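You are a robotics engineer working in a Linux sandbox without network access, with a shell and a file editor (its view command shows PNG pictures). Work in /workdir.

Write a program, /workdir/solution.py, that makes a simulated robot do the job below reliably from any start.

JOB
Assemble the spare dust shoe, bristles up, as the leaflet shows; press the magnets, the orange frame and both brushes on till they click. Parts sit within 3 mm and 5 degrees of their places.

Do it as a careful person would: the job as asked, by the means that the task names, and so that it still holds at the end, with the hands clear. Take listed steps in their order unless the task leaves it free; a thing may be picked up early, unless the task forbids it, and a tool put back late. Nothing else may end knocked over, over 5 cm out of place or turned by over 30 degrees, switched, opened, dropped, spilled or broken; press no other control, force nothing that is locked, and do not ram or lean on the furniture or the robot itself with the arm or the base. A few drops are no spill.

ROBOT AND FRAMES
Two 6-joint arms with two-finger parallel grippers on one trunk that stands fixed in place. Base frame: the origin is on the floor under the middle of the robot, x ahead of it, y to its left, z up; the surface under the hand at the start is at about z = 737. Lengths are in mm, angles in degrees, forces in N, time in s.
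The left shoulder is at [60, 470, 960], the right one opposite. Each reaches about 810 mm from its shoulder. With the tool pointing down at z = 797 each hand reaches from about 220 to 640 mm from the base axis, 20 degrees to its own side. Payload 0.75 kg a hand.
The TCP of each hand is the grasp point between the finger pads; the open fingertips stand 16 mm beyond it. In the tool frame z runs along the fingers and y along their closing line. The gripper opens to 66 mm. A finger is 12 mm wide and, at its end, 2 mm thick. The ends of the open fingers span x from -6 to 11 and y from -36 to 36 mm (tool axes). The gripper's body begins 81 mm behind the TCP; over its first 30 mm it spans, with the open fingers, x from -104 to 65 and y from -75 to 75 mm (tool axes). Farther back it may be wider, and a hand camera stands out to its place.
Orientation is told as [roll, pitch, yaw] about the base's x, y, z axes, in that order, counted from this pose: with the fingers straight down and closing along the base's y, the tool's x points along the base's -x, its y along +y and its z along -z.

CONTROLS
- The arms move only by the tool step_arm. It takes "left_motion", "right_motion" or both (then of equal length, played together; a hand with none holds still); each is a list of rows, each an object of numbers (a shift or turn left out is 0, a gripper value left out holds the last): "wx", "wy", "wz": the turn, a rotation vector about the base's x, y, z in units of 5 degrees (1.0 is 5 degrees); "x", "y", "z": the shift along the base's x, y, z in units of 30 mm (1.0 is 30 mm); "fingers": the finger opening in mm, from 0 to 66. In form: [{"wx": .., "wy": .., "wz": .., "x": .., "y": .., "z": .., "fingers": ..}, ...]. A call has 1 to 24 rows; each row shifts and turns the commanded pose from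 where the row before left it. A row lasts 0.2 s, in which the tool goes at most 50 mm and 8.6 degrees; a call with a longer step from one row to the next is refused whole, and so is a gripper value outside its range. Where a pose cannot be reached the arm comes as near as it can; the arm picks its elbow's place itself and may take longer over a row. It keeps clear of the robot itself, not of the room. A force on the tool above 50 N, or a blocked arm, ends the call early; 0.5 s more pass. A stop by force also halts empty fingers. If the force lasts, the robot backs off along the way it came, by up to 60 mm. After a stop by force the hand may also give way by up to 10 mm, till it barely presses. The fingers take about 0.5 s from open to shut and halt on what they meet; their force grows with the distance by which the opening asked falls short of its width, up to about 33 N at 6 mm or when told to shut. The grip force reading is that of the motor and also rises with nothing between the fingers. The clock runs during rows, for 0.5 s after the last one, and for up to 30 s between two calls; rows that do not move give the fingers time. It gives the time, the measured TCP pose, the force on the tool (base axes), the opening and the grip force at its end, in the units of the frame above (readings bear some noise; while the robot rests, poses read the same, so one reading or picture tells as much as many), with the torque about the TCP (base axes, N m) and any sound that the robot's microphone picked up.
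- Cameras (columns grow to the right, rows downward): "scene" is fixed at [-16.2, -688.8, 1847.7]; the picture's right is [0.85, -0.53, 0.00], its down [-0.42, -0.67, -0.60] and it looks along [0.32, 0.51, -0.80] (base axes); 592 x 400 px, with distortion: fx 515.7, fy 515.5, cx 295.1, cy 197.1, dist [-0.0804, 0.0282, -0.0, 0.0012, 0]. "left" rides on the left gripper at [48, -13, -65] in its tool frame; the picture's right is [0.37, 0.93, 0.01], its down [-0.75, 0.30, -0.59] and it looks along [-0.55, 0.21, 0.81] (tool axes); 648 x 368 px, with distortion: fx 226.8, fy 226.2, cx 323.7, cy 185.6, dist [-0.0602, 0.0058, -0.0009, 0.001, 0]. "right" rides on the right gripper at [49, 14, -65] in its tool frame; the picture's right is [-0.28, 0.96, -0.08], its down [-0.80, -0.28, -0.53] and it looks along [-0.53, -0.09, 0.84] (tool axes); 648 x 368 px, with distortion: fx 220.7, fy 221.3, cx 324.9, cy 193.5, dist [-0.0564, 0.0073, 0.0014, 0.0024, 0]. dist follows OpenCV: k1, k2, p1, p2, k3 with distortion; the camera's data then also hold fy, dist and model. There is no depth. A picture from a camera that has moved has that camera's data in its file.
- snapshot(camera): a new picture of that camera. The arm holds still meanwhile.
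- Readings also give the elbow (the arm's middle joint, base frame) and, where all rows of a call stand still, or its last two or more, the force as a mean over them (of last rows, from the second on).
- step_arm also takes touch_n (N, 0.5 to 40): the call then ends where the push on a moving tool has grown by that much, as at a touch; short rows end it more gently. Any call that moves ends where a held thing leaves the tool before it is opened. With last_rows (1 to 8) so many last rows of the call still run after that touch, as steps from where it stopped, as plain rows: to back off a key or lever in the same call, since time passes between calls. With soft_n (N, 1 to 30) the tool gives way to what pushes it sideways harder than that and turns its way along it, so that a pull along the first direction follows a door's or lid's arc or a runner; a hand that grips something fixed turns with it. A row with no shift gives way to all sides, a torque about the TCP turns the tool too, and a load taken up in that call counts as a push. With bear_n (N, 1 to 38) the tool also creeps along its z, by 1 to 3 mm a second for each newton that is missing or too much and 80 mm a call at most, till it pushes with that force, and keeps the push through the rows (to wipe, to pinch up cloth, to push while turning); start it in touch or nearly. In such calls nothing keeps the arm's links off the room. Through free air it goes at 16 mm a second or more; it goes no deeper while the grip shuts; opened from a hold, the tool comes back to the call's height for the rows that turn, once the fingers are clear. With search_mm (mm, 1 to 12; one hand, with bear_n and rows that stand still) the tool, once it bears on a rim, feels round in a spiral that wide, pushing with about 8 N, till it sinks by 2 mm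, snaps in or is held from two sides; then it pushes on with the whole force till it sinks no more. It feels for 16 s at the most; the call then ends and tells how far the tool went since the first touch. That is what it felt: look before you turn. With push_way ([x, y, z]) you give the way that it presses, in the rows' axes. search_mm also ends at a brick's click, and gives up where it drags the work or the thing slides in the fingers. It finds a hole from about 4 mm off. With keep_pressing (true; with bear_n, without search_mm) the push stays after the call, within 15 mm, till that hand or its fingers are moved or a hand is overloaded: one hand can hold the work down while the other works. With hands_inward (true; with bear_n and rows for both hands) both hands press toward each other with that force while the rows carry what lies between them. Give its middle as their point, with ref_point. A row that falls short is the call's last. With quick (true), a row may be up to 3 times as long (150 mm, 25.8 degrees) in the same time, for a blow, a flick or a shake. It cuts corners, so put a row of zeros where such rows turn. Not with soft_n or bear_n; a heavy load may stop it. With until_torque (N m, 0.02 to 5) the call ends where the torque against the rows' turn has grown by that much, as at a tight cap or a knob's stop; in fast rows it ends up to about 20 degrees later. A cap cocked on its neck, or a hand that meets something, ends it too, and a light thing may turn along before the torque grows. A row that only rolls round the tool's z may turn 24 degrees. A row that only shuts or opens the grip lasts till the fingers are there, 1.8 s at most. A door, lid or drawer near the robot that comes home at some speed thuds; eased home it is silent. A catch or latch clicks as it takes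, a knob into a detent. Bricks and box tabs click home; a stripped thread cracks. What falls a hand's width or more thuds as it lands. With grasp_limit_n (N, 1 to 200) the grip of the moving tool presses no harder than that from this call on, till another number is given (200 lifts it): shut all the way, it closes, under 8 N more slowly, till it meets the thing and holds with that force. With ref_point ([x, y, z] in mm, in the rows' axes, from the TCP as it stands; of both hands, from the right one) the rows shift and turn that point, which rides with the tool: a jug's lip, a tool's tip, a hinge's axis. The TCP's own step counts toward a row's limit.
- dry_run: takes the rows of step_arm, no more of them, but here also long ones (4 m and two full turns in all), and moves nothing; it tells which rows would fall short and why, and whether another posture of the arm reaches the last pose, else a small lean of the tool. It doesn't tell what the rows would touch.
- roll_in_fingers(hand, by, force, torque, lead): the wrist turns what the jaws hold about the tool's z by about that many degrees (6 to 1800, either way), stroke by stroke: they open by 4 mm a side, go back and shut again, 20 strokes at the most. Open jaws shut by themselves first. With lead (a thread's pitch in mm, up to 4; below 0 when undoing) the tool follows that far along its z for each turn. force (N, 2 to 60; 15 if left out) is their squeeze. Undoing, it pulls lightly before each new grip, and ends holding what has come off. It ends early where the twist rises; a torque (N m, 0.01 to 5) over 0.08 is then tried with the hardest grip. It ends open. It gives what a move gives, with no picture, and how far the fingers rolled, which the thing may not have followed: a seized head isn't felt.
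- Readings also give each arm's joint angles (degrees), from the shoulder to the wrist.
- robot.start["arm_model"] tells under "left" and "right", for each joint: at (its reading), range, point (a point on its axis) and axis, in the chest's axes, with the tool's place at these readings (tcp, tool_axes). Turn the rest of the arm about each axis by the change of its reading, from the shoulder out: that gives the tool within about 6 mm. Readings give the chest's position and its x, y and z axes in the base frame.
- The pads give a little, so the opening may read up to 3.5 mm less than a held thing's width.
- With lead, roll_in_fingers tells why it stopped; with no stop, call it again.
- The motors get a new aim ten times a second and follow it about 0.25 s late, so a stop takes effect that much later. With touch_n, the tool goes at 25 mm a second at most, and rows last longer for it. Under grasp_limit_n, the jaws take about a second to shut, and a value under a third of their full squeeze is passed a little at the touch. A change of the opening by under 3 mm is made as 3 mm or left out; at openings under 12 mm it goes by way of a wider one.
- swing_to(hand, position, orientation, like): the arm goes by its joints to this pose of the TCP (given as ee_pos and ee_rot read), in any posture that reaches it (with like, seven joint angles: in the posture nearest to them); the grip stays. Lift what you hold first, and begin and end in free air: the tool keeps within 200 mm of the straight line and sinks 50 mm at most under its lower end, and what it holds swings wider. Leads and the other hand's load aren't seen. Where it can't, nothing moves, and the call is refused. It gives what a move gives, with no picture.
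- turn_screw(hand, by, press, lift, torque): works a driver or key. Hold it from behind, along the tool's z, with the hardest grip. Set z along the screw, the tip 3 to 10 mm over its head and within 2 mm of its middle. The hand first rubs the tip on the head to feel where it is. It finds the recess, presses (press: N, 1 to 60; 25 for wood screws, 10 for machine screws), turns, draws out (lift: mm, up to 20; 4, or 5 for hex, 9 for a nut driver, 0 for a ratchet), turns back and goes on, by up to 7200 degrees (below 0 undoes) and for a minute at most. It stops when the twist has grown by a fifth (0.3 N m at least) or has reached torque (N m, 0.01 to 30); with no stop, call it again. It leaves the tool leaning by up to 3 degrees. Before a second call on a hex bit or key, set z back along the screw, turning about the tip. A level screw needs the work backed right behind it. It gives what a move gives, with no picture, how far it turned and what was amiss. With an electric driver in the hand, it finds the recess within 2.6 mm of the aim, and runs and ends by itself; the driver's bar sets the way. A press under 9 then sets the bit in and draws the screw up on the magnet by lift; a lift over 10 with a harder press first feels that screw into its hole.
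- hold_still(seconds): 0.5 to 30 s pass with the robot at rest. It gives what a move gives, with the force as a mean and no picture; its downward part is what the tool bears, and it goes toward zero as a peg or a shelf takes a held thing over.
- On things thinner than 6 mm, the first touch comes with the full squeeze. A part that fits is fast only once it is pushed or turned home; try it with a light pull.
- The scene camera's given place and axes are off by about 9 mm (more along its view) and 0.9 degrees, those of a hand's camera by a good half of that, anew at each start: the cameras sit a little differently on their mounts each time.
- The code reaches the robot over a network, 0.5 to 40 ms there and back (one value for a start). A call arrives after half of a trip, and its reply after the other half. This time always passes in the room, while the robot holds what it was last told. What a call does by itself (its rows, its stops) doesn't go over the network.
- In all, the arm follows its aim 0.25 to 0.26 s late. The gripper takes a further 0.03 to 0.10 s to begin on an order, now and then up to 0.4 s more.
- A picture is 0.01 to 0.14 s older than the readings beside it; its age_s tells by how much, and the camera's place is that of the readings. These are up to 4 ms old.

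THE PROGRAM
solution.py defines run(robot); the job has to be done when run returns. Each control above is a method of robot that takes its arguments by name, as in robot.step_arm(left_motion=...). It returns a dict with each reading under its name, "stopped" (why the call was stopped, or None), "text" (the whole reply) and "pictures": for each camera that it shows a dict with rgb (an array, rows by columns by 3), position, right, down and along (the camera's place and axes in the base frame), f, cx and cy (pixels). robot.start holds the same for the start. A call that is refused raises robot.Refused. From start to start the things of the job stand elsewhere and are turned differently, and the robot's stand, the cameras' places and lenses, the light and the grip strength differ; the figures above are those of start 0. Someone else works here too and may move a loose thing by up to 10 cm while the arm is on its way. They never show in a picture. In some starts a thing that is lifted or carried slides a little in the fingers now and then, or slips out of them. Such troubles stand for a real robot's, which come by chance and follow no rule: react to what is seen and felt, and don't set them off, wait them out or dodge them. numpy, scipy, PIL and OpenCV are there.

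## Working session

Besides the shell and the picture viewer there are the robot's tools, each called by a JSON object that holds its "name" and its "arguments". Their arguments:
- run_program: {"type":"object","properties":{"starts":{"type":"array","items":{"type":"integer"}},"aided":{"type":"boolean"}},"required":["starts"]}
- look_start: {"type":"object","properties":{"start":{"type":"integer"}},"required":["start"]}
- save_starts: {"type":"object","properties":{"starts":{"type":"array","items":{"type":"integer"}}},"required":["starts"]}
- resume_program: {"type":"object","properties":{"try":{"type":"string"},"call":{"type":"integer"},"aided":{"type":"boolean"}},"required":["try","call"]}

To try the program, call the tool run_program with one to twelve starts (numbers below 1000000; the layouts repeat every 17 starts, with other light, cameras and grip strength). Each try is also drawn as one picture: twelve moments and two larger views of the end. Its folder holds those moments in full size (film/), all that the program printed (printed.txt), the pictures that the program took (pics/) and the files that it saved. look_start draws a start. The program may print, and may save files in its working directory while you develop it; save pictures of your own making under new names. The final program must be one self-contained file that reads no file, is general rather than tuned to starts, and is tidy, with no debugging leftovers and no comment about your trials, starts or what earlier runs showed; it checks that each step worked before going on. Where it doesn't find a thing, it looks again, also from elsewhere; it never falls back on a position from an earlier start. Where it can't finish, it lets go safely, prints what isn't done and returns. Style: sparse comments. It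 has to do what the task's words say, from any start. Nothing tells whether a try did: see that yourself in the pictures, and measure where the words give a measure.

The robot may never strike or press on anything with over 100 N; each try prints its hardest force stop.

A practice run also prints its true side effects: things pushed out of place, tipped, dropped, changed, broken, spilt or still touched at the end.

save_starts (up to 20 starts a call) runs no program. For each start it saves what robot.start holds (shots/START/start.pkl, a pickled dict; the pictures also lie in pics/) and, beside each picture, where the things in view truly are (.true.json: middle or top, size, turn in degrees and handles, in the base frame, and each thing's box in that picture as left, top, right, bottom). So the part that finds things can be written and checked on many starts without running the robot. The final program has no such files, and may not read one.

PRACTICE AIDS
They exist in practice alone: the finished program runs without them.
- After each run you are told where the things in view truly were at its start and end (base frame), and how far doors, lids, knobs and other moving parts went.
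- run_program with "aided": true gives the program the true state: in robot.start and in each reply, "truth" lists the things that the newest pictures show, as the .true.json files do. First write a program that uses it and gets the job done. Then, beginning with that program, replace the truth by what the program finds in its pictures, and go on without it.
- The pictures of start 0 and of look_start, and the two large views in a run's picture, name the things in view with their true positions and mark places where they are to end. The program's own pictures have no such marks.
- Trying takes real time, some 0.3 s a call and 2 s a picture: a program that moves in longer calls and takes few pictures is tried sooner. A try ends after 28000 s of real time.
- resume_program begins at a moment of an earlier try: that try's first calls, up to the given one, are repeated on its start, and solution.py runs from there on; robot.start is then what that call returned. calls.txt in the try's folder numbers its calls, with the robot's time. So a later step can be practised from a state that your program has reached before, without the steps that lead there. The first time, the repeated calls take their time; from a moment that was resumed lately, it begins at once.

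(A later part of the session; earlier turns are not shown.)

```bash
cd /workdir && cat src/1*.py src/2*.py src/3*.py
```

```text
"""Assembles the spare dust shoe: magnets, collar and grille, frame, brushes.

Lengths are in mm, angles in radians, poses are 4 x 4 matrices.
"""
import itertools
from contextlib import suppress
from copy import copy
from functools import cached_property

import cv2
import numpy as np
from scipy.ndimage import gaussian_filter1d, maximum_filter1d
from scipy.optimize import least_squares
from scipy.spatial.transform import Rotation

DEG = np.pi / 180
UP = np.array([0.0, 0.0, 1.0])
ORIGIN = np.zeros(3)
RANDOM = np.random.default_rng(0)


class Failed(Exception):
    """A step did not work; it may be tried again."""


# ---------------------------------------------------------------- poses

def rot(vector):
    return cv2.Rodrigues(np.array(vector, float))[0]


def rotvec(matrix):
    return Rotation.from_matrix(matrix).as_rotvec()


def pose(rotation, position):
    T = np.eye(4)
    T[:3, :3], T[:3, 3] = rotation, position
    return T


def shift(x, y, z):
    x, y, z = np.broadcast_arrays(x, y, z)
    T = np.tile(np.eye(4), x.shape + (1, 1))
    T[..., 0, 3], T[..., 1, 3], T[..., 2, 3] = x, y, z
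    return T


def turn(axis, angle):
    i, j = {'x': (1, 2), 'y': (2, 0), 'z': (0, 1)}[axis]
    T = np.tile(np.eye(4), np.shape(angle) + (1, 1))
    T[..., i, i] = T[..., j, j] = np.cos(angle)
    T[..., j, i] = np.sin(angle)
    T[..., i, j] = -T[..., j, i]
    return T


def flat(x, y, z, yaw):
    return shift(x, y, z) @ turn('z', yaw)


def raised(T, height):
    return shift(0, 0, height) @ T


def yaw_of(T):
    return np.arctan2(T[..., 1, 0], T[..., 0, 0])


def tilt_of(T):
    return np.arccos(np.clip(np.abs(T[..., 2, 2]), 0, 1))


def wrap(angle, period=2 * np.pi):
    return (angle + period / 2) % period - period / 2


def apply(T, points):
    points = np.asarray(points, float)
    if points.ndim == 1:
        return T[..., :3, :3] @ points + T[..., :3, 3]
    return points @ np.swapaxes(T[..., :3, :3], -1, -2) + T[..., None, :3, 3]


def twisted(T, twist, point):
    """T shifted and turned (base axes) about a point given in its own frame."""
    R = rot(twist[3:]) @ T[:3, :3]
    return pose(R, apply(T, point) + twist[:3] - R @ point)


def gap(A, B, point=ORIGIN):
    """The twist about a point of their own frame that takes A to B."""
    return np.r_[apply(B, point) - apply(A, point), rotvec(B[:3, :3] @ A[:3, :3].T)]


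def norm(v):
    return np.linalg.norm(v, axis=-1)


inv = np.linalg.inv


# ---------------------------------------------------------------- arms

DOWN = turn('y', np.pi)
TIP = np.array([3.5, 0.0, 16.0])
WIDE_OPEN = 66.0
UPPER_ARM, FOREARM, HAND = np.array([59.55, 0.0, 300.0]), 300.0, 199.74
JOINT_LOW = np.array([-170, -60, 36, -100, 14, -170]) * DEG
JOINT_HIGH = np.array([170, 65, 155, 100, 121, 170]) * DEG
DEAD_BAND = np.array([0.27, 0.80, 0.52, 0.12, 0.14, 0.30]) * DEG
JITTER = np.array([0.08, 0.13, 0.15, 0.10, 0.16, 0.20]) * DEG
SAG = np.array([0.0, -1.5, -0.35, 0.0, 0.0, 0.0]) * DEG
RUN_UP = np.array([0.3, 0.0, 0.4, 0.25, 0.0, 0.7]) * DEG
STIFFNESS = np.array([110.0, 240.0, 230.0, 40.0, 100.0, 25.0]) * 1000


def forward(shoulder, q):
    """Tool pose, joint axes and points on them."""
    R1 = rot([0, 0, q[0]])
    R2 = R1 @ rot([0, q[1], 0])
    R3 = R2 @ rot([0, q[2], 0])
    R4 = R3 @ rot([0, 0, q[3]])
    R6 = R4 @ rot([0, q[4], 0]) @ rot([0, 0, q[5]])
    elbow = shoulder + R2 @ UPPER_ARM
    wrist = elbow + FOREARM * R3[:, 2]
    axes = np.array([UP, R1[:, 1], R1[:, 1], R3[:, 2], R4[:, 1], R6[:, 2]])
    return pose(R6, wrist + HAND * R6[:, 2]), axes, np.array([shoulder, shoulder, elbow, wrist, wrist, wrist])


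def backward(shoulder, T):
    """Joint angles for one tool pose or many; out of reach, the elbow comes out straight."""
    wrist = T[..., :3, 3] - HAND * T[..., :3, 2] - shoulder
    upper, crook = norm(UPPER_ARM), np.arctan2(UPPER_ARM[0], UPPER_ARM[2])
    bend = np.arccos(np.clip((norm(wrist) ** 2 - upper ** 2 - FOREARM ** 2) / (2 * upper * FOREARM), -1, 1))
    waist = np.arctan2(wrist[..., 1], wrist[..., 0])
    lean = (np.arctan2(norm(wrist[..., :2]), wrist[..., 2]) - crook
            - np.arctan2(FOREARM * np.sin(bend), upper + FOREARM * np.cos(bend)))
    M = turn('y', -(lean + bend + crook)) @ turn('z', -waist) @ T
    return np.stack([waist, lean, bend + crook, np.arctan2(M[..., 1, 2], M[..., 0, 2]),
                     np.arccos(np.clip(M[..., 2, 2], -1, 1)), np.arctan2(M[..., 2, 1], -M[..., 2, 0])], -1)


def in_range(q, margin=0.0):
    return ((q > JOINT_LOW + margin) & (q < JOINT_HIGH - margin)).all(-1)


def camera_pose(picture):
    U, _, V = np.linalg.svd(np.array([picture['right'], picture['down'], picture['along']], float).T)
    return pose(U @ V, picture['position'])


class Arm:
    """One arm, steered joint by joint so that sag and friction can be allowed for."""

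    def __init__(self, robot, side):
        self.robot, self.side = robot, side
        start = robot.start
        self.told_shoulder = np.round(start['chest position']) + start['arm_model'][side]['point'][1]
        self.shoulder = self.told_shoulder
        self.signs = np.array([-1, 1, 1, -1, 1, -1] if side == 'left' else [1] * 6)
        self.offsets = np.zeros(6)
        self.clicks = self.pops = 0
        self.load, self.load_width, self.slipped = None, 0.0, False
        self.table_tone = 0.0
        self.read(start)
        self.mount = inv(self.pose) @ camera_pose(start['pictures'][side])
        self.aim = backward(self.shoulder, pose(DOWN[:3, :3], self.pose[:3, 3] + 12 * UP))
        self.lead = np.c_[SAG, DEAD_BAND]
        self.doubt = np.array([np.diag([0.5 * DEG, 0.15 * band + 0.02 * DEG]) ** 2 for band in DEAD_BAND])
        self.heading = np.zeros(6)

    def read(self, reply):
        def value(name):
            return np.array(reply[f'{self.side}_{name}'], float)

        q = value('joint angles')[[0, 1, 3, 4, 5, 6]] * self.signs * DEG
        told = pose(Rotation.from_euler('xyz', value('ee_rot') * DEG).as_matrix() @ DOWN[:3, :3], value('ee_pos'))
        T, axes, points = forward(self.told_shoulder, q)
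        weight = 1 / np.repeat([0.12, 0.06 * DEG], 3)
        J = np.c_[np.cross(axes, T[:3, 3] - points), axes].T * weight[:, None]
        self.joints = q + np.linalg.solve(J.T @ J + np.eye(6) / (0.03 * DEG) ** 2, J.T @ (gap(T, told) * weight))
        self.opening = float(value('opening'))
        self.force, self.torque = value('contact_force'), value('ft_torque') * 1000
        self.listen(reply)

    def listen(self, reply):
        self.slipped |= 'left the tool' in reply['text']
        heard = ' '.join(line for line in reply['text'].splitlines() if line.startswith('heard'))
        self.clicks += heard.count('snap') + heard.count('click')
        self.pops += heard.count('pop')

    @property
    def pose(self):
        return forward(self.shoulder, self.joints + self.offsets)[0]

    def solve(self, T):
        return backward(self.shoulder, T) - self.offsets

    def jacobian(self, point):
        T, axes, points = forward(self.shoulder, self.joints + self.offsets)
        return np.c_[np.cross(axes, apply(T, point) - points), axes].T

    def play(self, aims, fingers=None, rest=1):
        """Sends joint aims as rows."""
        rows, last = [], forward(self.shoulder, self.aim)[0]
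        for aim in aims:
            T = forward(self.shoulder, aim)[0]
            step = gap(last, T)
            count = int(max(norm(step[:3]) / 48, norm(step[3:]) / (8.3 * DEG))) + 1
            step = step / count / np.repeat([30, 5 * DEG], 3)
            rows += [dict(zip(('x', 'y', 'z', 'wx', 'wy', 'wz'), map(float, step))) for _ in range(count)]
            last, self.aim = T, aim
        rows += [{'x': 0.0} for _ in range(rest)]
        if fingers is not None:
            rows[0]['fingers'] = float(np.clip(fingers, 0, WIDE_OPEN))
        for first in range(0, len(rows), 24):
            reply = self.robot.step_arm(**{f'{self.side}_motion': rows[first:first + 24]})
            self.read(reply)
            if reply['stopped']:
                self.aim = self.aim_for(self.joints, 0)
                self.doubt[:, 0, 0] += DEG ** 2
                raise Failed(f'the {self.side} hand ' + ('lost its hold' if self.slipped else 'was stopped'))

    def aim_for(self, q, heading):
        """The aim that brings the joints to rest at q when they come from the given side."""
        return q + (self.lead[:, 0] + heading * self.lead[:, 1]) * self.weight_on(q)

    @staticmethod
    def weight_on(q):
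        reach = 306 * np.sin(q[1] + 0.196) + FOREARM * np.sin(q[1] + q[2])
        return np.array([1, 0.2 + 0.8 * reach / 540, 1, 1, 1, 1])

    def follow(self, path, free=True, fingers=None):
        """Runs through joint positions; in free air it learns how far each joint trails its aim."""
        aims, before, last = [], self.joints, self.joints.copy()
        moved, turning = np.zeros(6, bool), before
        for q in path:
            moving = np.abs(q - last) > 0.03 * DEG
            turning = np.where(moving & (np.sign(q - last) != self.heading), last, turning)
            self.heading[moving], last[moving] = np.sign(q - last)[moving], q[moving]
            moved |= moving
            aims.append(np.where(moved, self.aim_for(last, self.heading), self.aim))
        self.play(aims, fingers)
        self.doubt += np.diag([1, 0.01]) * (0.02 * DEG + 0.006 * np.abs(self.joints - before)[:5].max()) ** 2
        error = (self.aim - self.aim_for(self.joints, self.heading)) / self.weight_on(self.joints)
        slid = (self.joints - turning) * self.heading > 0.2 * DEG
        for j in np.nonzero(free & moved & (slid | (error * self.heading > 0)))[0]:
            way = np.array([1, self.heading[j]])
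            gain = self.doubt[j] @ way / (way @ self.doubt[j] @ way + JITTER[j] ** 2)
            self.lead[j] += gain * np.clip(error[j], -DEG, DEG)
            self.doubt[j] -= np.outer(gain, way @ self.doubt[j])

    def line(self, goal, pace=12.0, free=True, fingers=None):
        """Moves the fingertips straight to a pose, pace mm a row."""
        start, twist = self.pose, gap(self.pose, goal, TIP)
        count = int(max(norm(twist[:3]) / pace, norm(twist[3:]) / (0.4 * pace * DEG))) + 1
        path = self.solve(np.array([twisted(start, twist * (k + 1) / count, TIP) for k in range(count)]))
        if not in_range(path, -8 * DEG).all():
            raise Failed(f'the {self.side} arm does not reach')
        lead = self.lead.copy()
        self.follow(path, free, fingers)
        if free and twist[2] < 0 and gap(goal, self.pose, TIP)[2] > 12:
            self.lead = lead
            raise Failed(f'the {self.side} hand met something')

    def approach(self, goal, depth=0.0, away=ORIGIN):
        """Comes down to a pose, every joint sliding in from the same side each time, and goes on by depth."""
        path = self.solve(raised(goal, np.r_[6, 10, 10, 6, 3, np.linspace(0, -depth, 3 if depth else 1)]))
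        run = self.solve(shift(*away) @ raised(goal, 10)) - path[4]
        run = np.where(run < -0.02 * DEG, np.minimum(run, -RUN_UP), np.maximum(run, RUN_UP))
        path[1:4] = path[4] + np.outer([1, 1, 0.45], run)
        self.follow(path, free=False)

    def settle(self, goal, point=TIP, within=0.8, tries=4, away=ORIGIN):
        """Approaches until a point of the tool is in place; returns the twist to add to such a goal."""
        trim = np.zeros(6)
        for attempt in range(tries):
            self.approach(twisted(goal, trim, point), away=away)
            error = gap(self.pose, goal, point)
            trim += np.clip(error, -3, 3) / (1.2 + 0.6 * attempt)
            if norm(error[:2]) < within and abs(error[2]) < 1.1:
                break
        return trim

    def bear(self, force, point=TIP):
        """Pushes straight down with this force from where the tool stands."""
        torque = self.jacobian(point)[2] * -force
        heading = np.clip(torque / 1500, -1, 1)
        aim = self.aim_for(self.joints, heading) + torque / STIFFNESS
        self.heading = np.where(np.abs(heading) > 0.5, np.sign(heading), self.heading)
        self.play([(self.aim + aim) / 2, aim], rest=2)

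    def fingers(self, opening):
        self.play([], opening, rest=3)
# ---------------------------------------------------------------- shapes
# Drawing sizes; the kit's scale is measured. Body, frame and brushes share one frame of
# reference: its origin lies under the spindle bore and x points to the hose bore.

WIDE_END, NARROW_END, SPAN = 52.0, 43.0, 88.0
FLANK = np.arccos((WIDE_END - NARROW_END) / SPAN)
SOCKETS = np.array([[46.0, 28.0], [46.0, -28.0]])


def circle(x, y, radius, count, outward=1):
    angle = (np.arange(count) + 0.5) * 2 * np.pi / count
    normals = np.c_[np.cos(angle), np.sin(angle)]
    return normals * radius + [x, y], normals * outward


def oval(inset, outward=1, density=1):
    along = np.linspace(0, 1, 24 * density)[1:-1]
    wide, narrow = np.linspace(FLANK, 2 * np.pi - FLANK, 42 * density), np.linspace(-FLANK, FLANK, 34 * density)
    angle = np.r_[wide, 0 * along - FLANK, narrow, 0 * along + FLANK]
    share = np.r_[0 * wide, along, 0 * narrow + 1, along[::-1]]
    normals = np.c_[np.cos(angle), np.sin(angle)]
    radius = WIDE_END + (NARROW_END - WIDE_END) * share - inset
    return normals * radius[:, None] + np.c_[SPAN * share, 0 * share], normals * outward


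def oval_distance(x, y):
    y = np.abs(y)
    along = x * np.sin(FLANK) - y * np.cos(FLANK)
    return np.where(along < 0, np.hypot(x, y) - WIDE_END,
                    np.where(along > SPAN * np.sin(FLANK), np.hypot(x - SPAN, y) - NARROW_END,
                             y * np.sin(FLANK) + x * np.cos(FLANK) - WIDE_END))


def socket_distance(x, y):
    return np.hypot(x - SOCKETS[0, 0], np.abs(y) - SOCKETS[0, 1])


def between(value, low, high):
    return np.maximum(low - value, value - high)


def joined(*pieces):
    return tuple(np.concatenate(column) for column in zip(*pieces))


def chosen(piece, keep):
    return tuple(column[keep] for column in piece)


def rim(curve, z):
    """A level edge: its points, tangents and outward directions."""
    points, normals = curve
    zero = np.zeros(len(points))
    return np.c_[points, zero + z], np.c_[-normals[:, 1], normals[:, 0], zero], np.c_[normals, zero]


def facing(curve, eye):
    """How squarely the wall under each point faces the eye, from -1 to 1."""
    sight = eye - np.c_[curve[0], np.zeros(len(curve[0]))]
    return (sight[:, :2] * curve[1]).sum(1) / norm(sight)


def silhouette(curve, eye, low, high):
    return rim(curve, np.where(facing(curve, eye) > 0, low, high))


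def upright_edge(point, outward, heights):
    ones = np.ones((len(heights), 1))
    return np.c_[ones * point, heights], ones * UP, ones * np.r_[outward, 0]


def wall_grips(x, radius, angles, z, width):
    """Grips across a round wall: x, y, the fingertips' height, the closing direction and the width."""
    return [(x + radius * np.cos(a), radius * np.sin(a), z, a, width) for a in np.array(angles) * DEG]


def flank_grips(places, inset, z, width):
    return [(x, side * (WIDE_END - inset - x * np.cos(FLANK)) / np.sin(FLANK), z, side * FLANK, width)
            for x in places for side in (1, -1)]


def whiteness(rgb):
    return rgb[..., :2].min(-1)


def orangeness(rgb):
    return 0.7 * (rgb[..., 0] - rgb[..., 2])


def darkness(rgb):
    return -rgb.max(-1)


def greyness(rgb):
    return 300 * (rgb[..., 0] - rgb[..., 2]) / (rgb[..., 0] + rgb[..., 2] + 40).clip(1)


class Body:
    height = 16.0
    middle = np.array([39.5, 0.0, 16.0])
    tone, colour, shows_at, symmetry = staticmethod(whiteness), 'white', [16], 1
    curve = joined(oval(0), circle(0, 0, 29, 40, -1), circle(SPAN, 0, 22, 32, -1),
                   *(circle(x, y, 6.4, 12, -1) for x, y in SOCKETS))
    grips = ([(48.5, 0, 5.5, 0, 40)] + wall_grips(0, 40.5, range(75, 300, 15), 5.5, 23)
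             + wall_grips(SPAN, 31.5, range(-90, 105, 15), 5.5, 23))

    def distance(self, x, y, z):
        bores = np.maximum(29 - np.hypot(x, y), 22 - np.hypot(x - SPAN, y))
        return np.maximum(np.maximum(oval_distance(x, y), bores), between(z, 0, self.height))

    def outline(self, eye):
        return rim(self.curve, self.height)


class Frame:
    height, top, band = 10.0, 17.0, 20.0
    middle = np.array([39.5, 0.0, 4.0])
    tone, colour, shows_at, symmetry = staticmethod(orangeness), 'orange', [5], 1
    grips = (flank_grips([46.5], 14.6, 1.5, 29) + wall_grips(SPAN, 33, range(-90, 105, 30), 1.5, 20)
             + wall_grips(0, 42, range(90, 285, 30), 1.5, 20))
    fitting_grips, entry, clicks, give = grips[:2], 9.0, True, 0.0
    presses = [[(x, 0, 10, np.pi / 2, 72)] for x in (44, 38, 50)]

    def __init__(self):
        inner = oval(self.band, -1)
        eyes = joined(*(circle(x, y, 9.7, 16) for x, y in SOCKETS))
        self.curve = joined(oval(0), chosen(inner, socket_distance(*inner[0].T) > 12),
                            chosen(eyes, oval_distance(*eyes[0].T) < -self.band - 2),
                            *(circle(x, y, 6.4, 10, -1) for x, y in SOCKETS))

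    def distance(self, x, y, z):
        eye = socket_distance(x, y)
        plan = np.maximum(np.minimum(between(oval_distance(x, y), -self.band, 0), eye - 9.7), 6.4 - eye)
        return np.maximum(plan, between(z, 0, self.height))

    def outline(self, eye):
        side = facing(self.curve, eye)
        broad = side * self.height / norm(eye - self.middle) > 0.02
        return joined(rim(chosen(self.curve, (side < 0.03) | broad), self.height), rim(chosen(self.curve, broad), 0))


class Brush:
    height, band, strip = 45.0, 10.0, 8.0
    tone, colour, shows_at, symmetry = staticmethod(darkness), 'dark', [3, 34], 1
    entry, clicks, give = 7.0, True, 21.0

    def __init__(self, end, opens):
        self.end, self.opens = end, opens
        self.middle = np.array([end - 45.0 * opens, 0.0, 4.0])
        walls = joined(oval(0, 1, 2), oval(self.band, -1, 2))
        outer = (WIDE_END - end * np.cos(FLANK)) / np.sin(FLANK)
        across = outer - self.band * np.array([0.25, 0.5, 0.75])
        ends = np.c_[np.full(6, end), np.r_[across, -across]], np.tile([opens, 0.0], (6, 1))
        self.curve = joined(chosen(walls, (end - walls[0][:, 0]) * opens > 1.5), ends)
        self.corners = [(np.array([end, side * y]), np.array([0.0, side * out]))
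                        for side in (1, -1) for y, out in ((outer, 1), (outer - self.band, -1))]
        x, radius, apex = (0, WIDE_END, 180) if opens > 0 else (SPAN, NARROW_END, 0)
        self.grips = (wall_grips(x, radius - self.band / 2, np.arange(-90, 91, 15) + apex, 1.5, self.band)
                      + flank_grips([end - 25 * opens], self.band / 2, 1.5, self.band))
        self.fitting_grips = self.grips[2:11]
        # The open fingers wedge between the two walls, near the brush's centre of mass.
        self.presses = [[(x, 0, self.height, np.pi / 2, opening)] for x, opening in
                        (((-7, 68), (-14, 62), (0, 70)) if opens > 0 else ((82, 54), (62, 58), (92, 50)))]

    def distance(self, x, y, z):
        thinner = np.where(z > self.strip, 1.0, 0.0)
        plan = np.maximum(between(oval_distance(x, y), -self.band, 0), (x - self.end) * self.opens) + thinner
        return np.maximum(plan, between(z, 0, self.height))

    def outline(self, eye):
        edges = [rim(chosen(self.curve, facing(self.curve, eye) > 0), 0)]
        for corner, side in self.corners:
            sight = eye[:2] - corner
            if sight[0] * self.opens * (sight @ side) < 0:
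                edges.append(upright_edge(corner, side + [self.opens, 0], np.linspace(1.5, self.strip - 1, 4)))
        return joined(*edges)


class Collar:
    height, radius, bore = 22.0, 28.5, 25.0
    middle = np.array([0.0, 0.0, 11.0])
    tone, colour, shows_at, symmetry = staticmethod(darkness), 'dark', [3, 16], np.inf
    curve = joined(circle(0, 0, radius, 40), circle(0, 0, bore, 32, -1))
    grips = wall_grips(0, 0, range(0, 180, 15), 13.5, 57)
    fitting_grips, entry, clicks, give = grips, 12.0, False, 0.0
    presses = [[(x, y, z, a + np.pi / 2, 0) for x, y, z, a, _ in wall_grips(0, 26.7, range(0, 360, 30), 22, 0)]]

    def distance(self, x, y, z):
        return np.maximum(between(np.hypot(x, y), self.bore, self.radius), between(z, 0, self.height))

    def outline(self, eye):
        glossy = (facing(self.curve, eye) > 0) & (norm(self.curve[0]) > self.bore + 1)
        return silhouette(chosen(self.curve, ~glossy), eye, 0, self.height)


class Grille:
    height, radius, deck, knob = 21.0, 21.5, 6.0, 6.0
    middle = np.array([0.0, 0.0, 6.0])
    tone, colour, shows_at, symmetry = staticmethod(greyness), 'metal', [7], np.inf
    curve = circle(0, 0, radius, 40)
    grips = wall_grips(0, 0, range(0, 180, 15), 10, 12)
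    fitting_grips, entry, clicks, give = grips, 6.0, False, 0.0
    presses = [wall_grips(0, 0, range(0, 180, 30), height, 0)]

    def distance(self, x, y, z):
        r = np.hypot(x, y)
        return np.minimum(np.maximum(r - self.radius, between(z, 0, self.deck)),
                          np.maximum(r - self.knob, between(z, 0, self.height)))

    def outline(self, eye):
        return rim(self.curve, self.deck)


class Magnet:
    """Upright. Its side mirrors the table, so only the top shows."""
    height, radius, bevel = 15.0, 6.0, 1.0
    middle = np.array([0.0, 0.0, 15.0])
    colour, shows_at, symmetry = 'metal', [12], np.inf
    curve = circle(0, 0, radius - bevel / 2, 24)
    grips = wall_grips(0, 0, range(0, 180, 15), 7.5, 12)
    fitting_grips, entry, clicks, give = grips, 6.0, True, 0.0
    presses = [wall_grips(0, 0, range(0, 180, 30), height, 0)] * 3

    def distance(self, x, y, z):
        return np.maximum(np.hypot(x, y) - self.radius, between(z, 0, self.height))

    def outline(self, eye):
        return rim(self.curve, self.height)


class LyingMagnet:
    """Along x. Only the band that mirrors the room above shows against the table."""
    height, radius, half = 12.0, 6.0, 7.5
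    middle = np.array([0.0, 0.0, 6.0])
    colour, shows_at, symmetry = 'metal', [12], 2
    grips = wall_grips(0, 0, (90, 78, 102, 66, 114), 1.5, 12) + wall_grips(0, 0, (0, -16, 16), 1.5, 15)

    def distance(self, x, y, z):
        return np.maximum(np.hypot(y, z - self.radius) - self.radius, np.abs(x) - self.half)

    def outline(self, eye):
        middle, end = np.arctan2(eye[1], eye[2] - self.radius) / 2, self.half - 0.6
        run = np.linspace(-0.8, 0.8, 7)
        x = np.r_[run, run, np.ones(5), -np.ones(5)] * end
        angle = middle + np.r_[np.ones(7), -np.ones(7), run[1:-1], run[1:-1]] * 47 * DEG
        around = np.c_[0 * x, np.cos(angle), -np.sin(angle)]
        along, sides = np.tile([1.0, 0, 0], (24, 1)), (np.arange(24) < 14)[:, None]
        return (np.c_[x, self.radius * np.sin(angle), self.radius * (1 + np.cos(angle))],
                np.where(sides, along, around),
                np.where(sides, around * np.sign(angle - middle)[:, None], along * np.sign(x)[:, None]))


class Fingers:
    """The two fingers in the tool frame."""
    middle = TIP
    tone = staticmethod(lambda rgb: -60 * np.log(rgb.max(-1).clip(0) + 40))

    def __init__(self, opening):
        self.half = opening / 2

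    def section(self, back):
        """The x and y spans of one finger at a distance behind its tip."""
        return (-1.34 - 0.357 * back, 8.39 + 0.203 * back,
                self.half + 0.098 * back, self.half + 2.09 + 0.4305 * back)

    def distance(self, x, y, z):
        back = TIP[2] - z
        x0, x1, y0, y1 = self.section(back)
        knuckle = np.clip(back - 48, 0, 14) * 0.8
        return np.maximum(np.maximum(between(x, x0, x1 + knuckle), between(np.abs(y), y0, y1)), between(back, 0, 80))

    def outline(self, eye):
        edges = []
        for side in (1, -1):
            for i, j, length, outward in ((1, 3, 36, 1), (0, 2, 55, -1)):
                back = np.linspace(1.5, length, 16)
                spans = self.section(back)
                points = np.c_[spans[i], side * spans[j], TIP[2] - back]
                edges.append((points, np.gradient(points, axis=0), np.tile([outward, side * outward, 0], (16, 1))))
            tip = np.c_[np.linspace(1, 6, 4), np.full(4, side * self.half), np.full(4, TIP[2])]
            edges.append((tip, np.tile([1.0, 0, 0], (4, 1)), np.tile([0, -side, 0.2], (4, 1))))
        return joined(*edges)


class Part:
    """A shape with a size, a pose (None while unknown or held), a last known pose and a seat on the body."""

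    def __init__(self, name, shape, scale=1.0, T=None, seat=ORIGIN):
        self.name, self.shape, self.scale, self.pose, self.last = name, shape, scale, T, T
        self.seat = shift(*np.multiply(seat, scale))

    @property
    def middle(self):
        return self.shape.middle * self.scale

    @property
    def place(self):
        return apply(self.pose, self.middle)

    @property
    def is_magnet(self):
        return isinstance(self.shape, (Magnet, LyingMagnet))

    def at(self, T):
        return Part(self.name, self.shape, self.scale, T)

    def volume(self, step):
        """Points that fill the part, in its own frame."""
        points = np.mgrid[-54:135:step, -54:55:step, 0:47:step].reshape(3, -1)
        return points.T[self.shape.distance(*points) < step / 2] * self.scale

    def distance(self, points):
        local = (points - self.pose[:3, 3]) @ self.pose[:3, :3] / self.scale
        return self.shape.distance(local[..., 0], local[..., 1], local[..., 2]) * self.scale
```

```bash
cd /workdir && cat src/4*.py
```

```text
# ---------------------------------------------------------------- pictures

CELL = 3.0
GRID = np.stack(np.meshgrid(np.arange(120, 840, CELL), np.arange(-450, 690, CELL), indexing='ij'), -1)
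BRASS = 105.0


def ramp(value, low, high):
    return np.clip((value - low) / (high - low), 0, 1)


def disc(radius, cell=CELL):
    size = 2 * int(round(radius / cell)) + 1
    return cv2.getStructuringElement(cv2.MORPH_ELLIPSE, (size, size))


def opened(region, radius):
    return cv2.morphologyEx(np.uint8(region), cv2.MORPH_OPEN, disc(radius))


def closed(region, radius):
    return cv2.morphologyEx(np.uint8(region), cv2.MORPH_CLOSE, disc(radius))


class View:
    """A picture from a hand's camera; its place follows the arm's calibration."""

    def __init__(self, arm, picture):
        self.arm, self.joints, self.opening = arm, arm.joints, arm.opening
        self.rgb = np.asarray(picture['rgb'], np.float32)
        self.focal = np.array([picture['f'], picture.get('fy', picture['f'])])
        self.centre = np.array([picture['cx'], picture['cy']])
        self.lens = np.array(picture.get('dist', np.zeros(5)), float)
        self.widest = max(np.linspace(0, 7, 71), key=lambda r: np.sqrt(r) * self.gain(r))
        self.locate()
        self.load = [arm.load.at(self.tool @ arm.load.pose)] if arm.load else []

    def locate(self):
        self.tool = forward(self.arm.shoulder, self.joints + self.arm.offsets)[0]
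        self.pose = self.tool @ self.arm.mount
        self.eye = self.pose[:3, 3]
        self.fingers = Part('fingers', Fingers(self.opening), T=self.tool)

    def gain(self, r):
        k1, k2, _, _, k3 = self.lens
        return 1 + r * (k1 + r * (k2 + r * k3))

    def project(self, points):
        local = (points - self.eye) @ self.pose[:3, :3]
        depth = np.maximum(local[..., 2], 1)
        x, y = local[..., 0] / depth, local[..., 1] / depth
        r = np.minimum(x * x + y * y, self.widest)
        gain, near, (p1, p2) = self.gain(r), r < self.widest, self.lens[2:4]
        return np.stack([x * gain + near * (2 * p1 * x * y + p2 * (r + 2 * x * x)),
                         y * gain + near * (p1 * (r + 2 * y * y) + 2 * p2 * x * y)], -1) * self.focal + self.centre

    def inside(self, pixels, border=3):
        return ((pixels > border) & (pixels < np.array(self.rgb.shape[1::-1]) - 1 - border)).all(-1)

    def sample(self, pixels, image=None):
        return cv2.remap(self.rgb if image is None else image, pixels.astype(np.float32), None, cv2.INTER_LINEAR,
                         borderMode=cv2.BORDER_REPLICATE)

    def hidden(self, points, things, margin=0.0):
        sight = self.eye - points
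        length = norm(sight)[:, None]
        steps = np.minimum(np.r_[0.8, 1.6:60:1.8, 62:110:4], length)
        samples = points[:, None] + sight[:, None] * (steps / length)[..., None]
        covered = np.zeros(len(points), bool)
        for thing in things:
            covered |= thing.distance(samples).min(1) < margin
        return covered

    def behind(self, thing, points, margin=1.0, depth=135):
        sight = points - self.eye
        length = norm(sight)[:, None]
        samples = self.eye + sight[:, None] * (np.minimum(np.linspace(12, depth, 62), length) / length)[..., None]
        return thing.distance(samples).min(1) < margin

    @cached_property
    def open_pixels(self):
        """1 where the fingers and their load leave the view free."""
        rows, columns = self.rgb.shape[:2]
        pixels = np.stack(np.meshgrid(np.arange(1.5, columns, 4), np.arange(1.5, rows, 4)), -1)
        K = np.array([[self.focal[0], 0, self.centre[0]], [0, self.focal[1], self.centre[1]], [0, 0, 1]])
        plain = cv2.undistortPoints(pixels.reshape(-1, 1, 2), K, self.lens).reshape(-1, 2)
        far = apply(self.pose, np.c_[plain, np.ones(len(plain))] * 250)
        free = ~self.behind(self.fingers, far, 1.5)
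        for load in self.load:
            free &= ~self.behind(load, far, 5, 250)
        return cv2.resize(free.reshape(pixels.shape[:2]).astype(np.float32), (columns, rows))

    @cached_property
    def colours(self):
        """For each kind of surface, how much each pixel looks like it, judged against the table."""
        rgb = cv2.GaussianBlur(self.rgb, (0, 0), 0.7)
        warm = greyness(rgb) - self.arm.table_tone
        bare = (np.abs(warm) < 12) & (rgb[..., 2] > 45) & (self.open_pixels > 0.9)
        red, green, blue = np.moveaxis(rgb / (np.median(rgb[bare], 0) if bare.sum() > 500 else 110), -1, 0)
        other, dim = np.maximum(ramp(warm, 14, 28), ramp(red, 1.55, 1.8)), ramp(blue, 0.62, 0.42)
        orange = ramp(warm, 80, 120) * ramp(red, 1.15, 1.45)
        return {'table': (1 - other) * (1 - dim), 'thing': ramp(warm, 14, 28), 'orange': orange, 'dark': dim * (1 - orange),
                'white': other * ramp(np.minimum(green, blue + 0.2), 1.0, 1.25),
                'metal': other * ramp(warm, 130, 100) * ramp(green, 0.25, 0.4)}

    def without(self, parts):
        """This view with what these parts cover left out."""
        view = copy(self)
        view.colours, view.open_pixels = self.colours, self.open_pixels.copy()
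        for part in parts:
            pixels = self.project(apply(part.pose, part.volume(3)))
            mask = np.ones(self.rgb.shape[:2], np.uint8)
            mask[tuple(np.rint(pixels[self.inside(pixels, 0)]).astype(int).T[::-1])] = 0
            view.open_pixels *= cv2.erode(mask, disc(2 + 4 * self.focal[0] / norm(part.place - self.eye), 1))
        return view

    def shows(self, point):
        pixel = self.project(point)
        return self.inside(pixel) and self.open_pixels[int(pixel[1]), int(pixel[0])] > 0.5

    def plan(self, image, z):
        """An image laid on the map's grid at the level z, and how much each cell of it counts."""
        points = np.dstack([GRID, np.full(GRID.shape[:2], z)])
        pixels = self.project(points)
        sharp = (self.eye[2] - z) / norm(points - self.eye) ** 3 * 1e5
        return self.sample(pixels, image.astype(np.float32)), self.sample(pixels, self.open_pixels) * self.inside(pixels) * sharp

    def table_in(self, part):
        """The share of a part's bulk in whose place the table shows."""
        points = apply(part.pose, part.volume(2.5))
        pixels = self.project(points[part.distance(points) < -1.2][None, ::3])
        return np.mean(self.sample(pixels, np.float32(self.colours['table'] * self.open_pixels)) * self.inside(pixels))

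    def edges_of(self, part, others=()):
        """The part's visible outline, as points, tangents and outward directions in its own frame."""
        points, tangents, outward = part.shape.outline(apply(inv(part.pose), self.eye) / part.scale)
        edge = points * part.scale, tangents, outward
        edge = chosen(edge, self.inside(self.project(apply(part.pose, edge[0]))))
        if isinstance(part.shape, Fingers) or not len(edge[0]):
            return edge
        world = apply(part.pose, edge[0])
        near = [other for other in [*others, *self.load]
                if other.name != part.name and norm(other.place - part.place) < 260]
        return chosen(edge, ~(self.hidden(world, [part], -0.15) | self.hidden(world, near, 0.5)
                              | self.behind(self.fingers, world)))

    def across(self, T, edge):
        """Pixels of an outline and its outward normals in the picture."""
        pixels = self.project(apply(T, edge[0]))
        along = self.project(apply(T, edge[0] + 0.05 * edge[1])) - pixels
        normals = along[..., ::-1] * [1, -1] / (norm(along)[..., None] + 1e-12)
        out = self.project(apply(T, edge[0] + 0.05 * edge[2])) - pixels
        return pixels, normals * np.sign((out * normals).sum(-1))[..., None]

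    def seek(self, pixels, normals, tone, radius):
        """For each outline point, the offset of the best matching edge along its normal, or nan."""
        steps = np.arange(-radius - 2.5, radius + 2.51, 0.25)
        profile = tone(self.sample(pixels[:, None] + normals[:, None] * steps[None, :, None]))
        slope = -4 * gaussian_filter1d(profile, 2.6, axis=1, order=1)
        peaks = (slope >= np.roll(slope, 1, 1)) & (slope > np.roll(slope, -1, 1)) & (np.abs(steps) <= radius)
        merit = np.where(peaks, slope, 0) * np.exp(-0.5 * (steps / radius) ** 2)
        best, row = merit.argmax(1).clip(1, len(steps) - 2), np.arange(len(pixels))
        a, b, c = slope[row, best - 1], slope[row, best], slope[row, best + 1]
        offset = steps[best] + 0.125 * (a - c) / np.minimum(a - 2 * b + c, -1e-6)
        return np.where((merit[row, best] > 0) & (b > 4.5), offset, np.nan)


class Match:
    """A part's pose fitted to the edges in pictures, near a prior pose with the given spread."""
    whole = True

    def __init__(self, views, part, spread, others=(), point=None, start=None, radii=(7, 4, 2.5, 1.5)):
        point = part.middle if point is None else point
        prior = np.zeros((7, 7))
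        prior[:6, :6] = np.diag(1 / np.square(spread)) if np.ndim(spread) == 1 else inv(spread)
        prior[6, 6] = 1 / 0.2 ** 2
        T, bloom = part.pose if start is None else start, 0.0
        self.camera, self.shape = views[0].pose, part.shape
        self.pose, self.share, self.count, self.error, self.information = T, 0.0, 0, 9.0, prior[:6, :6]
        for radius in radii:
            found, expected = [], 0
            for view in views:
                edge = view.edges_of(part.at(T), others)
                if len(edge[0]):
                    pixels, normals = view.across(T, edge)
                    offset = view.seek(pixels, normals, part.shape.tone, radius)
                    expected += len(offset)
                    found.append((view,) + chosen((edge[0], pixels + normals * offset[:, None], normals),
                                                  np.isfinite(offset)))
            if sum(len(item[1]) for item in found) < 6:
                self.share, self.count = 0.0, 0
                return
            for _ in range(4):
                J, miss = joined(*(self.linearised(T, point, *item) for item in found))
                miss = miss - bloom
                weight = 1 / (1 + (miss / (radius / 4)) ** 2) / max(0.5, radius / 5) ** 2
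                H = J.T @ (J * weight[:, None]) + prior
                step = np.linalg.solve(H, J.T @ (miss * weight) - prior @ np.r_[gap(part.pose, T, point), bloom])
                T, bloom = twisted(T, step[:6], point), bloom + step[6]
            self.pose, self.information = T, inv(inv(H)[:6, :6])
            self.count = int((np.abs(miss) < 0.8).sum())
            self.share, self.error = self.count / expected, float(np.median(np.abs(miss)))

    @property
    def sure(self):
        return self.count > 12 and self.share > (0.7 if self.shape.symmetry == 1 and self.count < 25 else 0.55)

    @staticmethod
    def linearised(T, point, view, points, targets, normals):
        world = apply(T, points)
        pixels = view.project(world)
        slope = ((view.project(world + 0.01 * np.eye(3)[:, None]) - pixels) * normals).sum(-1).T / 0.01
        return (np.c_[slope, np.cross(world - apply(T, point), slope), np.ones(len(world))],
                ((targets - pixels) * normals).sum(1))


class Blob:
    """A magnet's form and pose, from the patch that it makes against the table."""
    step = 0.5

    def __init__(self, view, part, others, off):
        self.shape, self.pose, self.share, self.whole = part.shape, part.pose, 0.0, True
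        sight = part.place - view.eye
        axes, steps = np.linalg.svd([sight])[2][1:], np.arange(-off - 14, off + 14, self.step)
        rays = sight + np.stack(np.meshgrid(steps, steps), -1) @ axes
        for patch, free in self.patches(view, part, rays, others):
            ray = rays[patch].mean(0)
            if norm(ray - sight) > off + 5:
                continue
            for shape, yaw in [(Magnet(), 0)] + [(LyingMagnet(), yaw) for yaw in range(-90, 90, 3)]:
                T = part.pose @ turn('z', yaw * DEG)
                edge = apply(T, shape.outline(apply(inv(T), view.eye))[0] * part.scale) - view.eye
                offset = ray * edge[:, 2].mean() / ray[2] - edge.mean(0)
                plane = (edge + offset) @ axes.T * (sight @ sight) / ((edge + offset) @ sight)[:, None]
                hull = cv2.convexHull(np.int32(16 * (plane - steps[0]) / self.step))
                model = cv2.blur(cv2.fillConvexPoly(np.zeros(patch.shape), hull, 1, shift=4), (3, 3))
                share = (model * patch).sum() / ((model * model + patch - model * patch) * (0.3 + 0.7 * free)).sum()
                share -= 0.05 * (type(shape) is not type(part.shape))
                if share > self.share:
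                    self.shape, self.pose, self.share = shape, shift(*offset) @ T, share
                    self.whole = cv2.dilate(np.uint8(patch), disc(1, 1))[~free].sum() * self.step < 5

    @property
    def sure(self):
        return self.share > 0.66

    def patches(self, view, part, rays, others):
        """The small grey patches among these rays, each with the rays that nothing else stands in."""
        pixels = view.project(view.eye + rays)
        ground = view.eye + rays * np.clip((part.pose[2, 3] - view.eye[2]) / rays[..., 2:], 1, 2)
        free = view.inside(pixels) & (view.sample(pixels, view.open_pixels) > 0.9)
        free[free] = ~view.hidden(ground[free], [other for other in others if other.distance(part.place) < 70], 1.5)
        if free.mean() < 0.2:
            return
        warm = greyness(cv2.GaussianBlur(view.sample(pixels), (0, 0), 0.9))
        warm -= np.percentile(warm[free], 40)
        thing = (warm > 17).astype(np.uint8)
        free &= cv2.dilate(cv2.erode(thing, disc(10, self.step)), disc(11.5, self.step)) == 0
        count, labels = cv2.connectedComponents(thing * free)
        for patch in (labels == label for label in range(1, count)):
            patch &= warm > 0.5 * np.percentile(warm[patch], 80).clip(0, BRASS)
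            if 25 < patch.sum() * self.step ** 2 < 240 and np.percentile(warm[patch], 30) < BRASS:
                yield patch, free


def contrast(view, part, poses, others=(), reach=1.5):
    """How well the part's outline, as seen at its present pose, meets edges at each of these poses."""
    edge = view.edges_of(part, others)
    if len(edge[0]) < 6:
        return np.zeros(len(poses))
    edge = chosen(edge, slice(None, None, len(edge[0]) // 70 + 1))
    pixels, normals = view.across(poses, edge)
    step = part.shape.tone(view.sample(pixels - reach * normals)) - part.shape.tone(view.sample(pixels + reach * normals))
    return (np.tanh(step / 30) * view.inside(pixels)).mean(1)


def along_spokes(view, grille):
    """The grille's pose, turned so that its x axis runs along one of the eight spokes."""
    angle = np.tile(np.arange(96) * np.pi / 48, 3)
    ring = np.c_[np.cos(angle), np.sin(angle)] * np.repeat([12, 14, 16], 96)[:, None]
    points = apply(grille.pose, np.c_[ring, np.full(len(ring), Grille.deck)] * grille.scale)
    pixels = view.project(points)
    shown = view.inside(pixels) & ~view.behind(view.fingers, points) & ~view.hidden(points + UP, [grille])
    if shown.sum() < 60:
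        return grille.pose
    tone = greyness(view.sample(pixels[None]))[0, shown]
    return grille.pose @ turn('z', np.angle((tone - tone.mean()) @ np.exp(8j * angle[shown])) / 8)


def spread(level, height, tilt, yaw):
    return np.array([level, level, height, tilt * DEG, tilt * DEG, yaw * DEG])


def vagueness(view, part, doubt, others=()):
    """How many mm a part may still be off after a match in this view."""
    edge = view.edges_of(part, others)
    J = Match.linearised(part.pose, Frame.middle, view, edge[0], *view.across(part.pose, edge))[0][:, :6]
    return np.sqrt(inv(np.diag(doubt ** -2) + J.T @ J / 8).diagonal() @ [1, 1, 0, 0, 0, NARROW_END ** 2])


def find_mount(views):
    """Moves the camera to where the fingers' outline shows it to sit; returns how sure that is."""
    view = copy(views[0])
    view.rgb = np.sqrt(np.mean([other.rgb ** 2 for other in views], 0))
    view.pose, view.eye = view.arm.mount, view.arm.mount[:3, 3]
    fingers = view.fingers.at(np.eye(4))
    steps = np.arange(-18, 18.1, 2.0)
    poses = shift(*np.array(list(itertools.product(steps, steps[1:-1], steps))).T)
    best = np.argsort(-contrast(view, fingers, poses, reach=2.5))[:6]
    match = max((Match([view], fingers, spread(6, 6, 0.4, 0.4), point=view.eye, start=poses[i]) for i in best),
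                key=lambda match: match.count - 20 * match.error)
    view.arm.mount = inv(match.pose) @ view.pose
    return match


def candidates(views, part, level, count=3, allowed=1.0):
    """The likeliest poses of a part on the table, by its colour inside and the table's around it."""
    shape = part.shape

    def merged(colour, heights):
        plans = [view.plan(view.colours[colour], level + z * part.scale) for view in views for z in heights]
        return ((sum(a * w for a, w in plans) + 0.008) / (sum(w for _, w in plans) + 0.02)).astype(np.float32)

    inside = merged(shape.colour, shape.shows_at)
    outside = merged('table', shape.shows_at if part.is_magnet else [0])
    half = 33 if shape.symmetry == 1 else 14
    x, y = np.mgrid[-half:half + 1, -half:half + 1] * CELL / part.scale
    yaws = np.arange(0, max(2 * np.pi / shape.symmetry, 0.01), (10 if shape.symmetry == 1 else 45) * DEG)
    scores = []
    for yaw in yaws:
        distance = shape.distance(x * np.cos(yaw) + y * np.sin(yaw) + shape.middle[0],
                                  y * np.cos(yaw) - x * np.sin(yaw), np.full(x.shape, 4.0))
        core, halo = ramp(distance, 1.5, -1.5), ramp(np.abs(distance - 8), 5, 3)
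        scores.append(cv2.filter2D(inside, -1, core / core.sum()) * cv2.filter2D(outside, -1, halo / halo.sum()))
    best, which = np.max(scores, 0) * allowed, np.argmax(scores, 0)
    for _ in range(count):
        cell = np.unravel_index(best.argmax(), best.shape)
        if best[cell] > 0.12:
            yield best[cell], flat(*GRID[cell], level, yaws[which[cell]]) @ shift(-part.middle[0], 0, 0)
        best[norm(GRID - GRID[cell]) < 20] = 0


def sighting(view, part, level):
    """The body or the frame in one picture, while the camera's place is still uncertain."""
    matches = []
    for _, T in candidates([view], part, level, 2):
        for yaw in (0, np.pi):
            guess = part.at(twisted(T, np.r_[0, 0, 0, 0, 0, yaw], part.middle))
            matches.append(Match([view], guess, spread(20, 20, 5, 15), radii=(10, 10, 7, 7, 4, 4, 2.5, 1.5)))
    return max((match for match in matches if match.share > 0.75 and match.count > 90),
               key=lambda match: match.count, default=None)


def calibrate(mounts, sightings, level):
    """Fits both arms' errors, the table's level and the kit's scale to the sightings that agree."""
    names = sorted({part.name for _, part, _ in sightings})
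    latest = {part.name: match.pose for _, part, match in sightings}
    x = np.r_[level, 0.97, np.zeros(30), np.ravel([np.r_[latest[n][:2, 3], yaw_of(latest[n])] for n in names])]
    floor = np.diag(np.square(spread(0.35, 0.35, 0.12, 0.12)))
    used = [(view, part, inv(match.camera) @ match.pose, np.linalg.cholesky(inv(inv(match.information) + floor)).T)
            for view, part, match in sightings]

    def misses(x):
        rows, priors = [], [[(x[0] - level) / 20, (x[1] - 0.97) / 0.05]]
        for (arm, (mount, root)), values in zip(mounts.items(), x[2:32].reshape(2, 15)):
            arm.offsets, arm.shoulder = values[:6] * DEG, arm.told_shoulder + values[6:9]
            arm.mount = twisted(mount, np.linalg.solve(root, values[9:]), ORIGIN)
            priors.append(values / np.r_[0.8, 0.25, 0.5, 2.5, 2, 3, 5, 4, 1.2, np.full(6, 0.7)])
        for view, part, seen, root in used:
            camera = forward(view.arm.shoulder, view.joints + view.arm.offsets)[0] @ view.arm.mount
            px, py, yaw = x[32:].reshape(-1, 3)[names.index(part.name)]
            measured = camera @ pose(seen[:3, :3], seen[:3, 3] * x[1] / part.scale)
            rows.append(root @ gap(flat(px, py, x[0], yaw), measured, part.shape.middle * x[1]))
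        return np.array(rows), np.concatenate(priors)

    while True:
        x = least_squares(lambda x: np.append(*misses(x)), x, loss='soft_l1', f_scale=2, x_scale='jac', max_nfev=40).x
        errors = norm(misses(x)[0])
        if errors.max() < 7 or len(used) < 5:
            return x[0], x[1], [(view, part) for view, part, _, _ in used]
        used.pop(errors.argmax())
```

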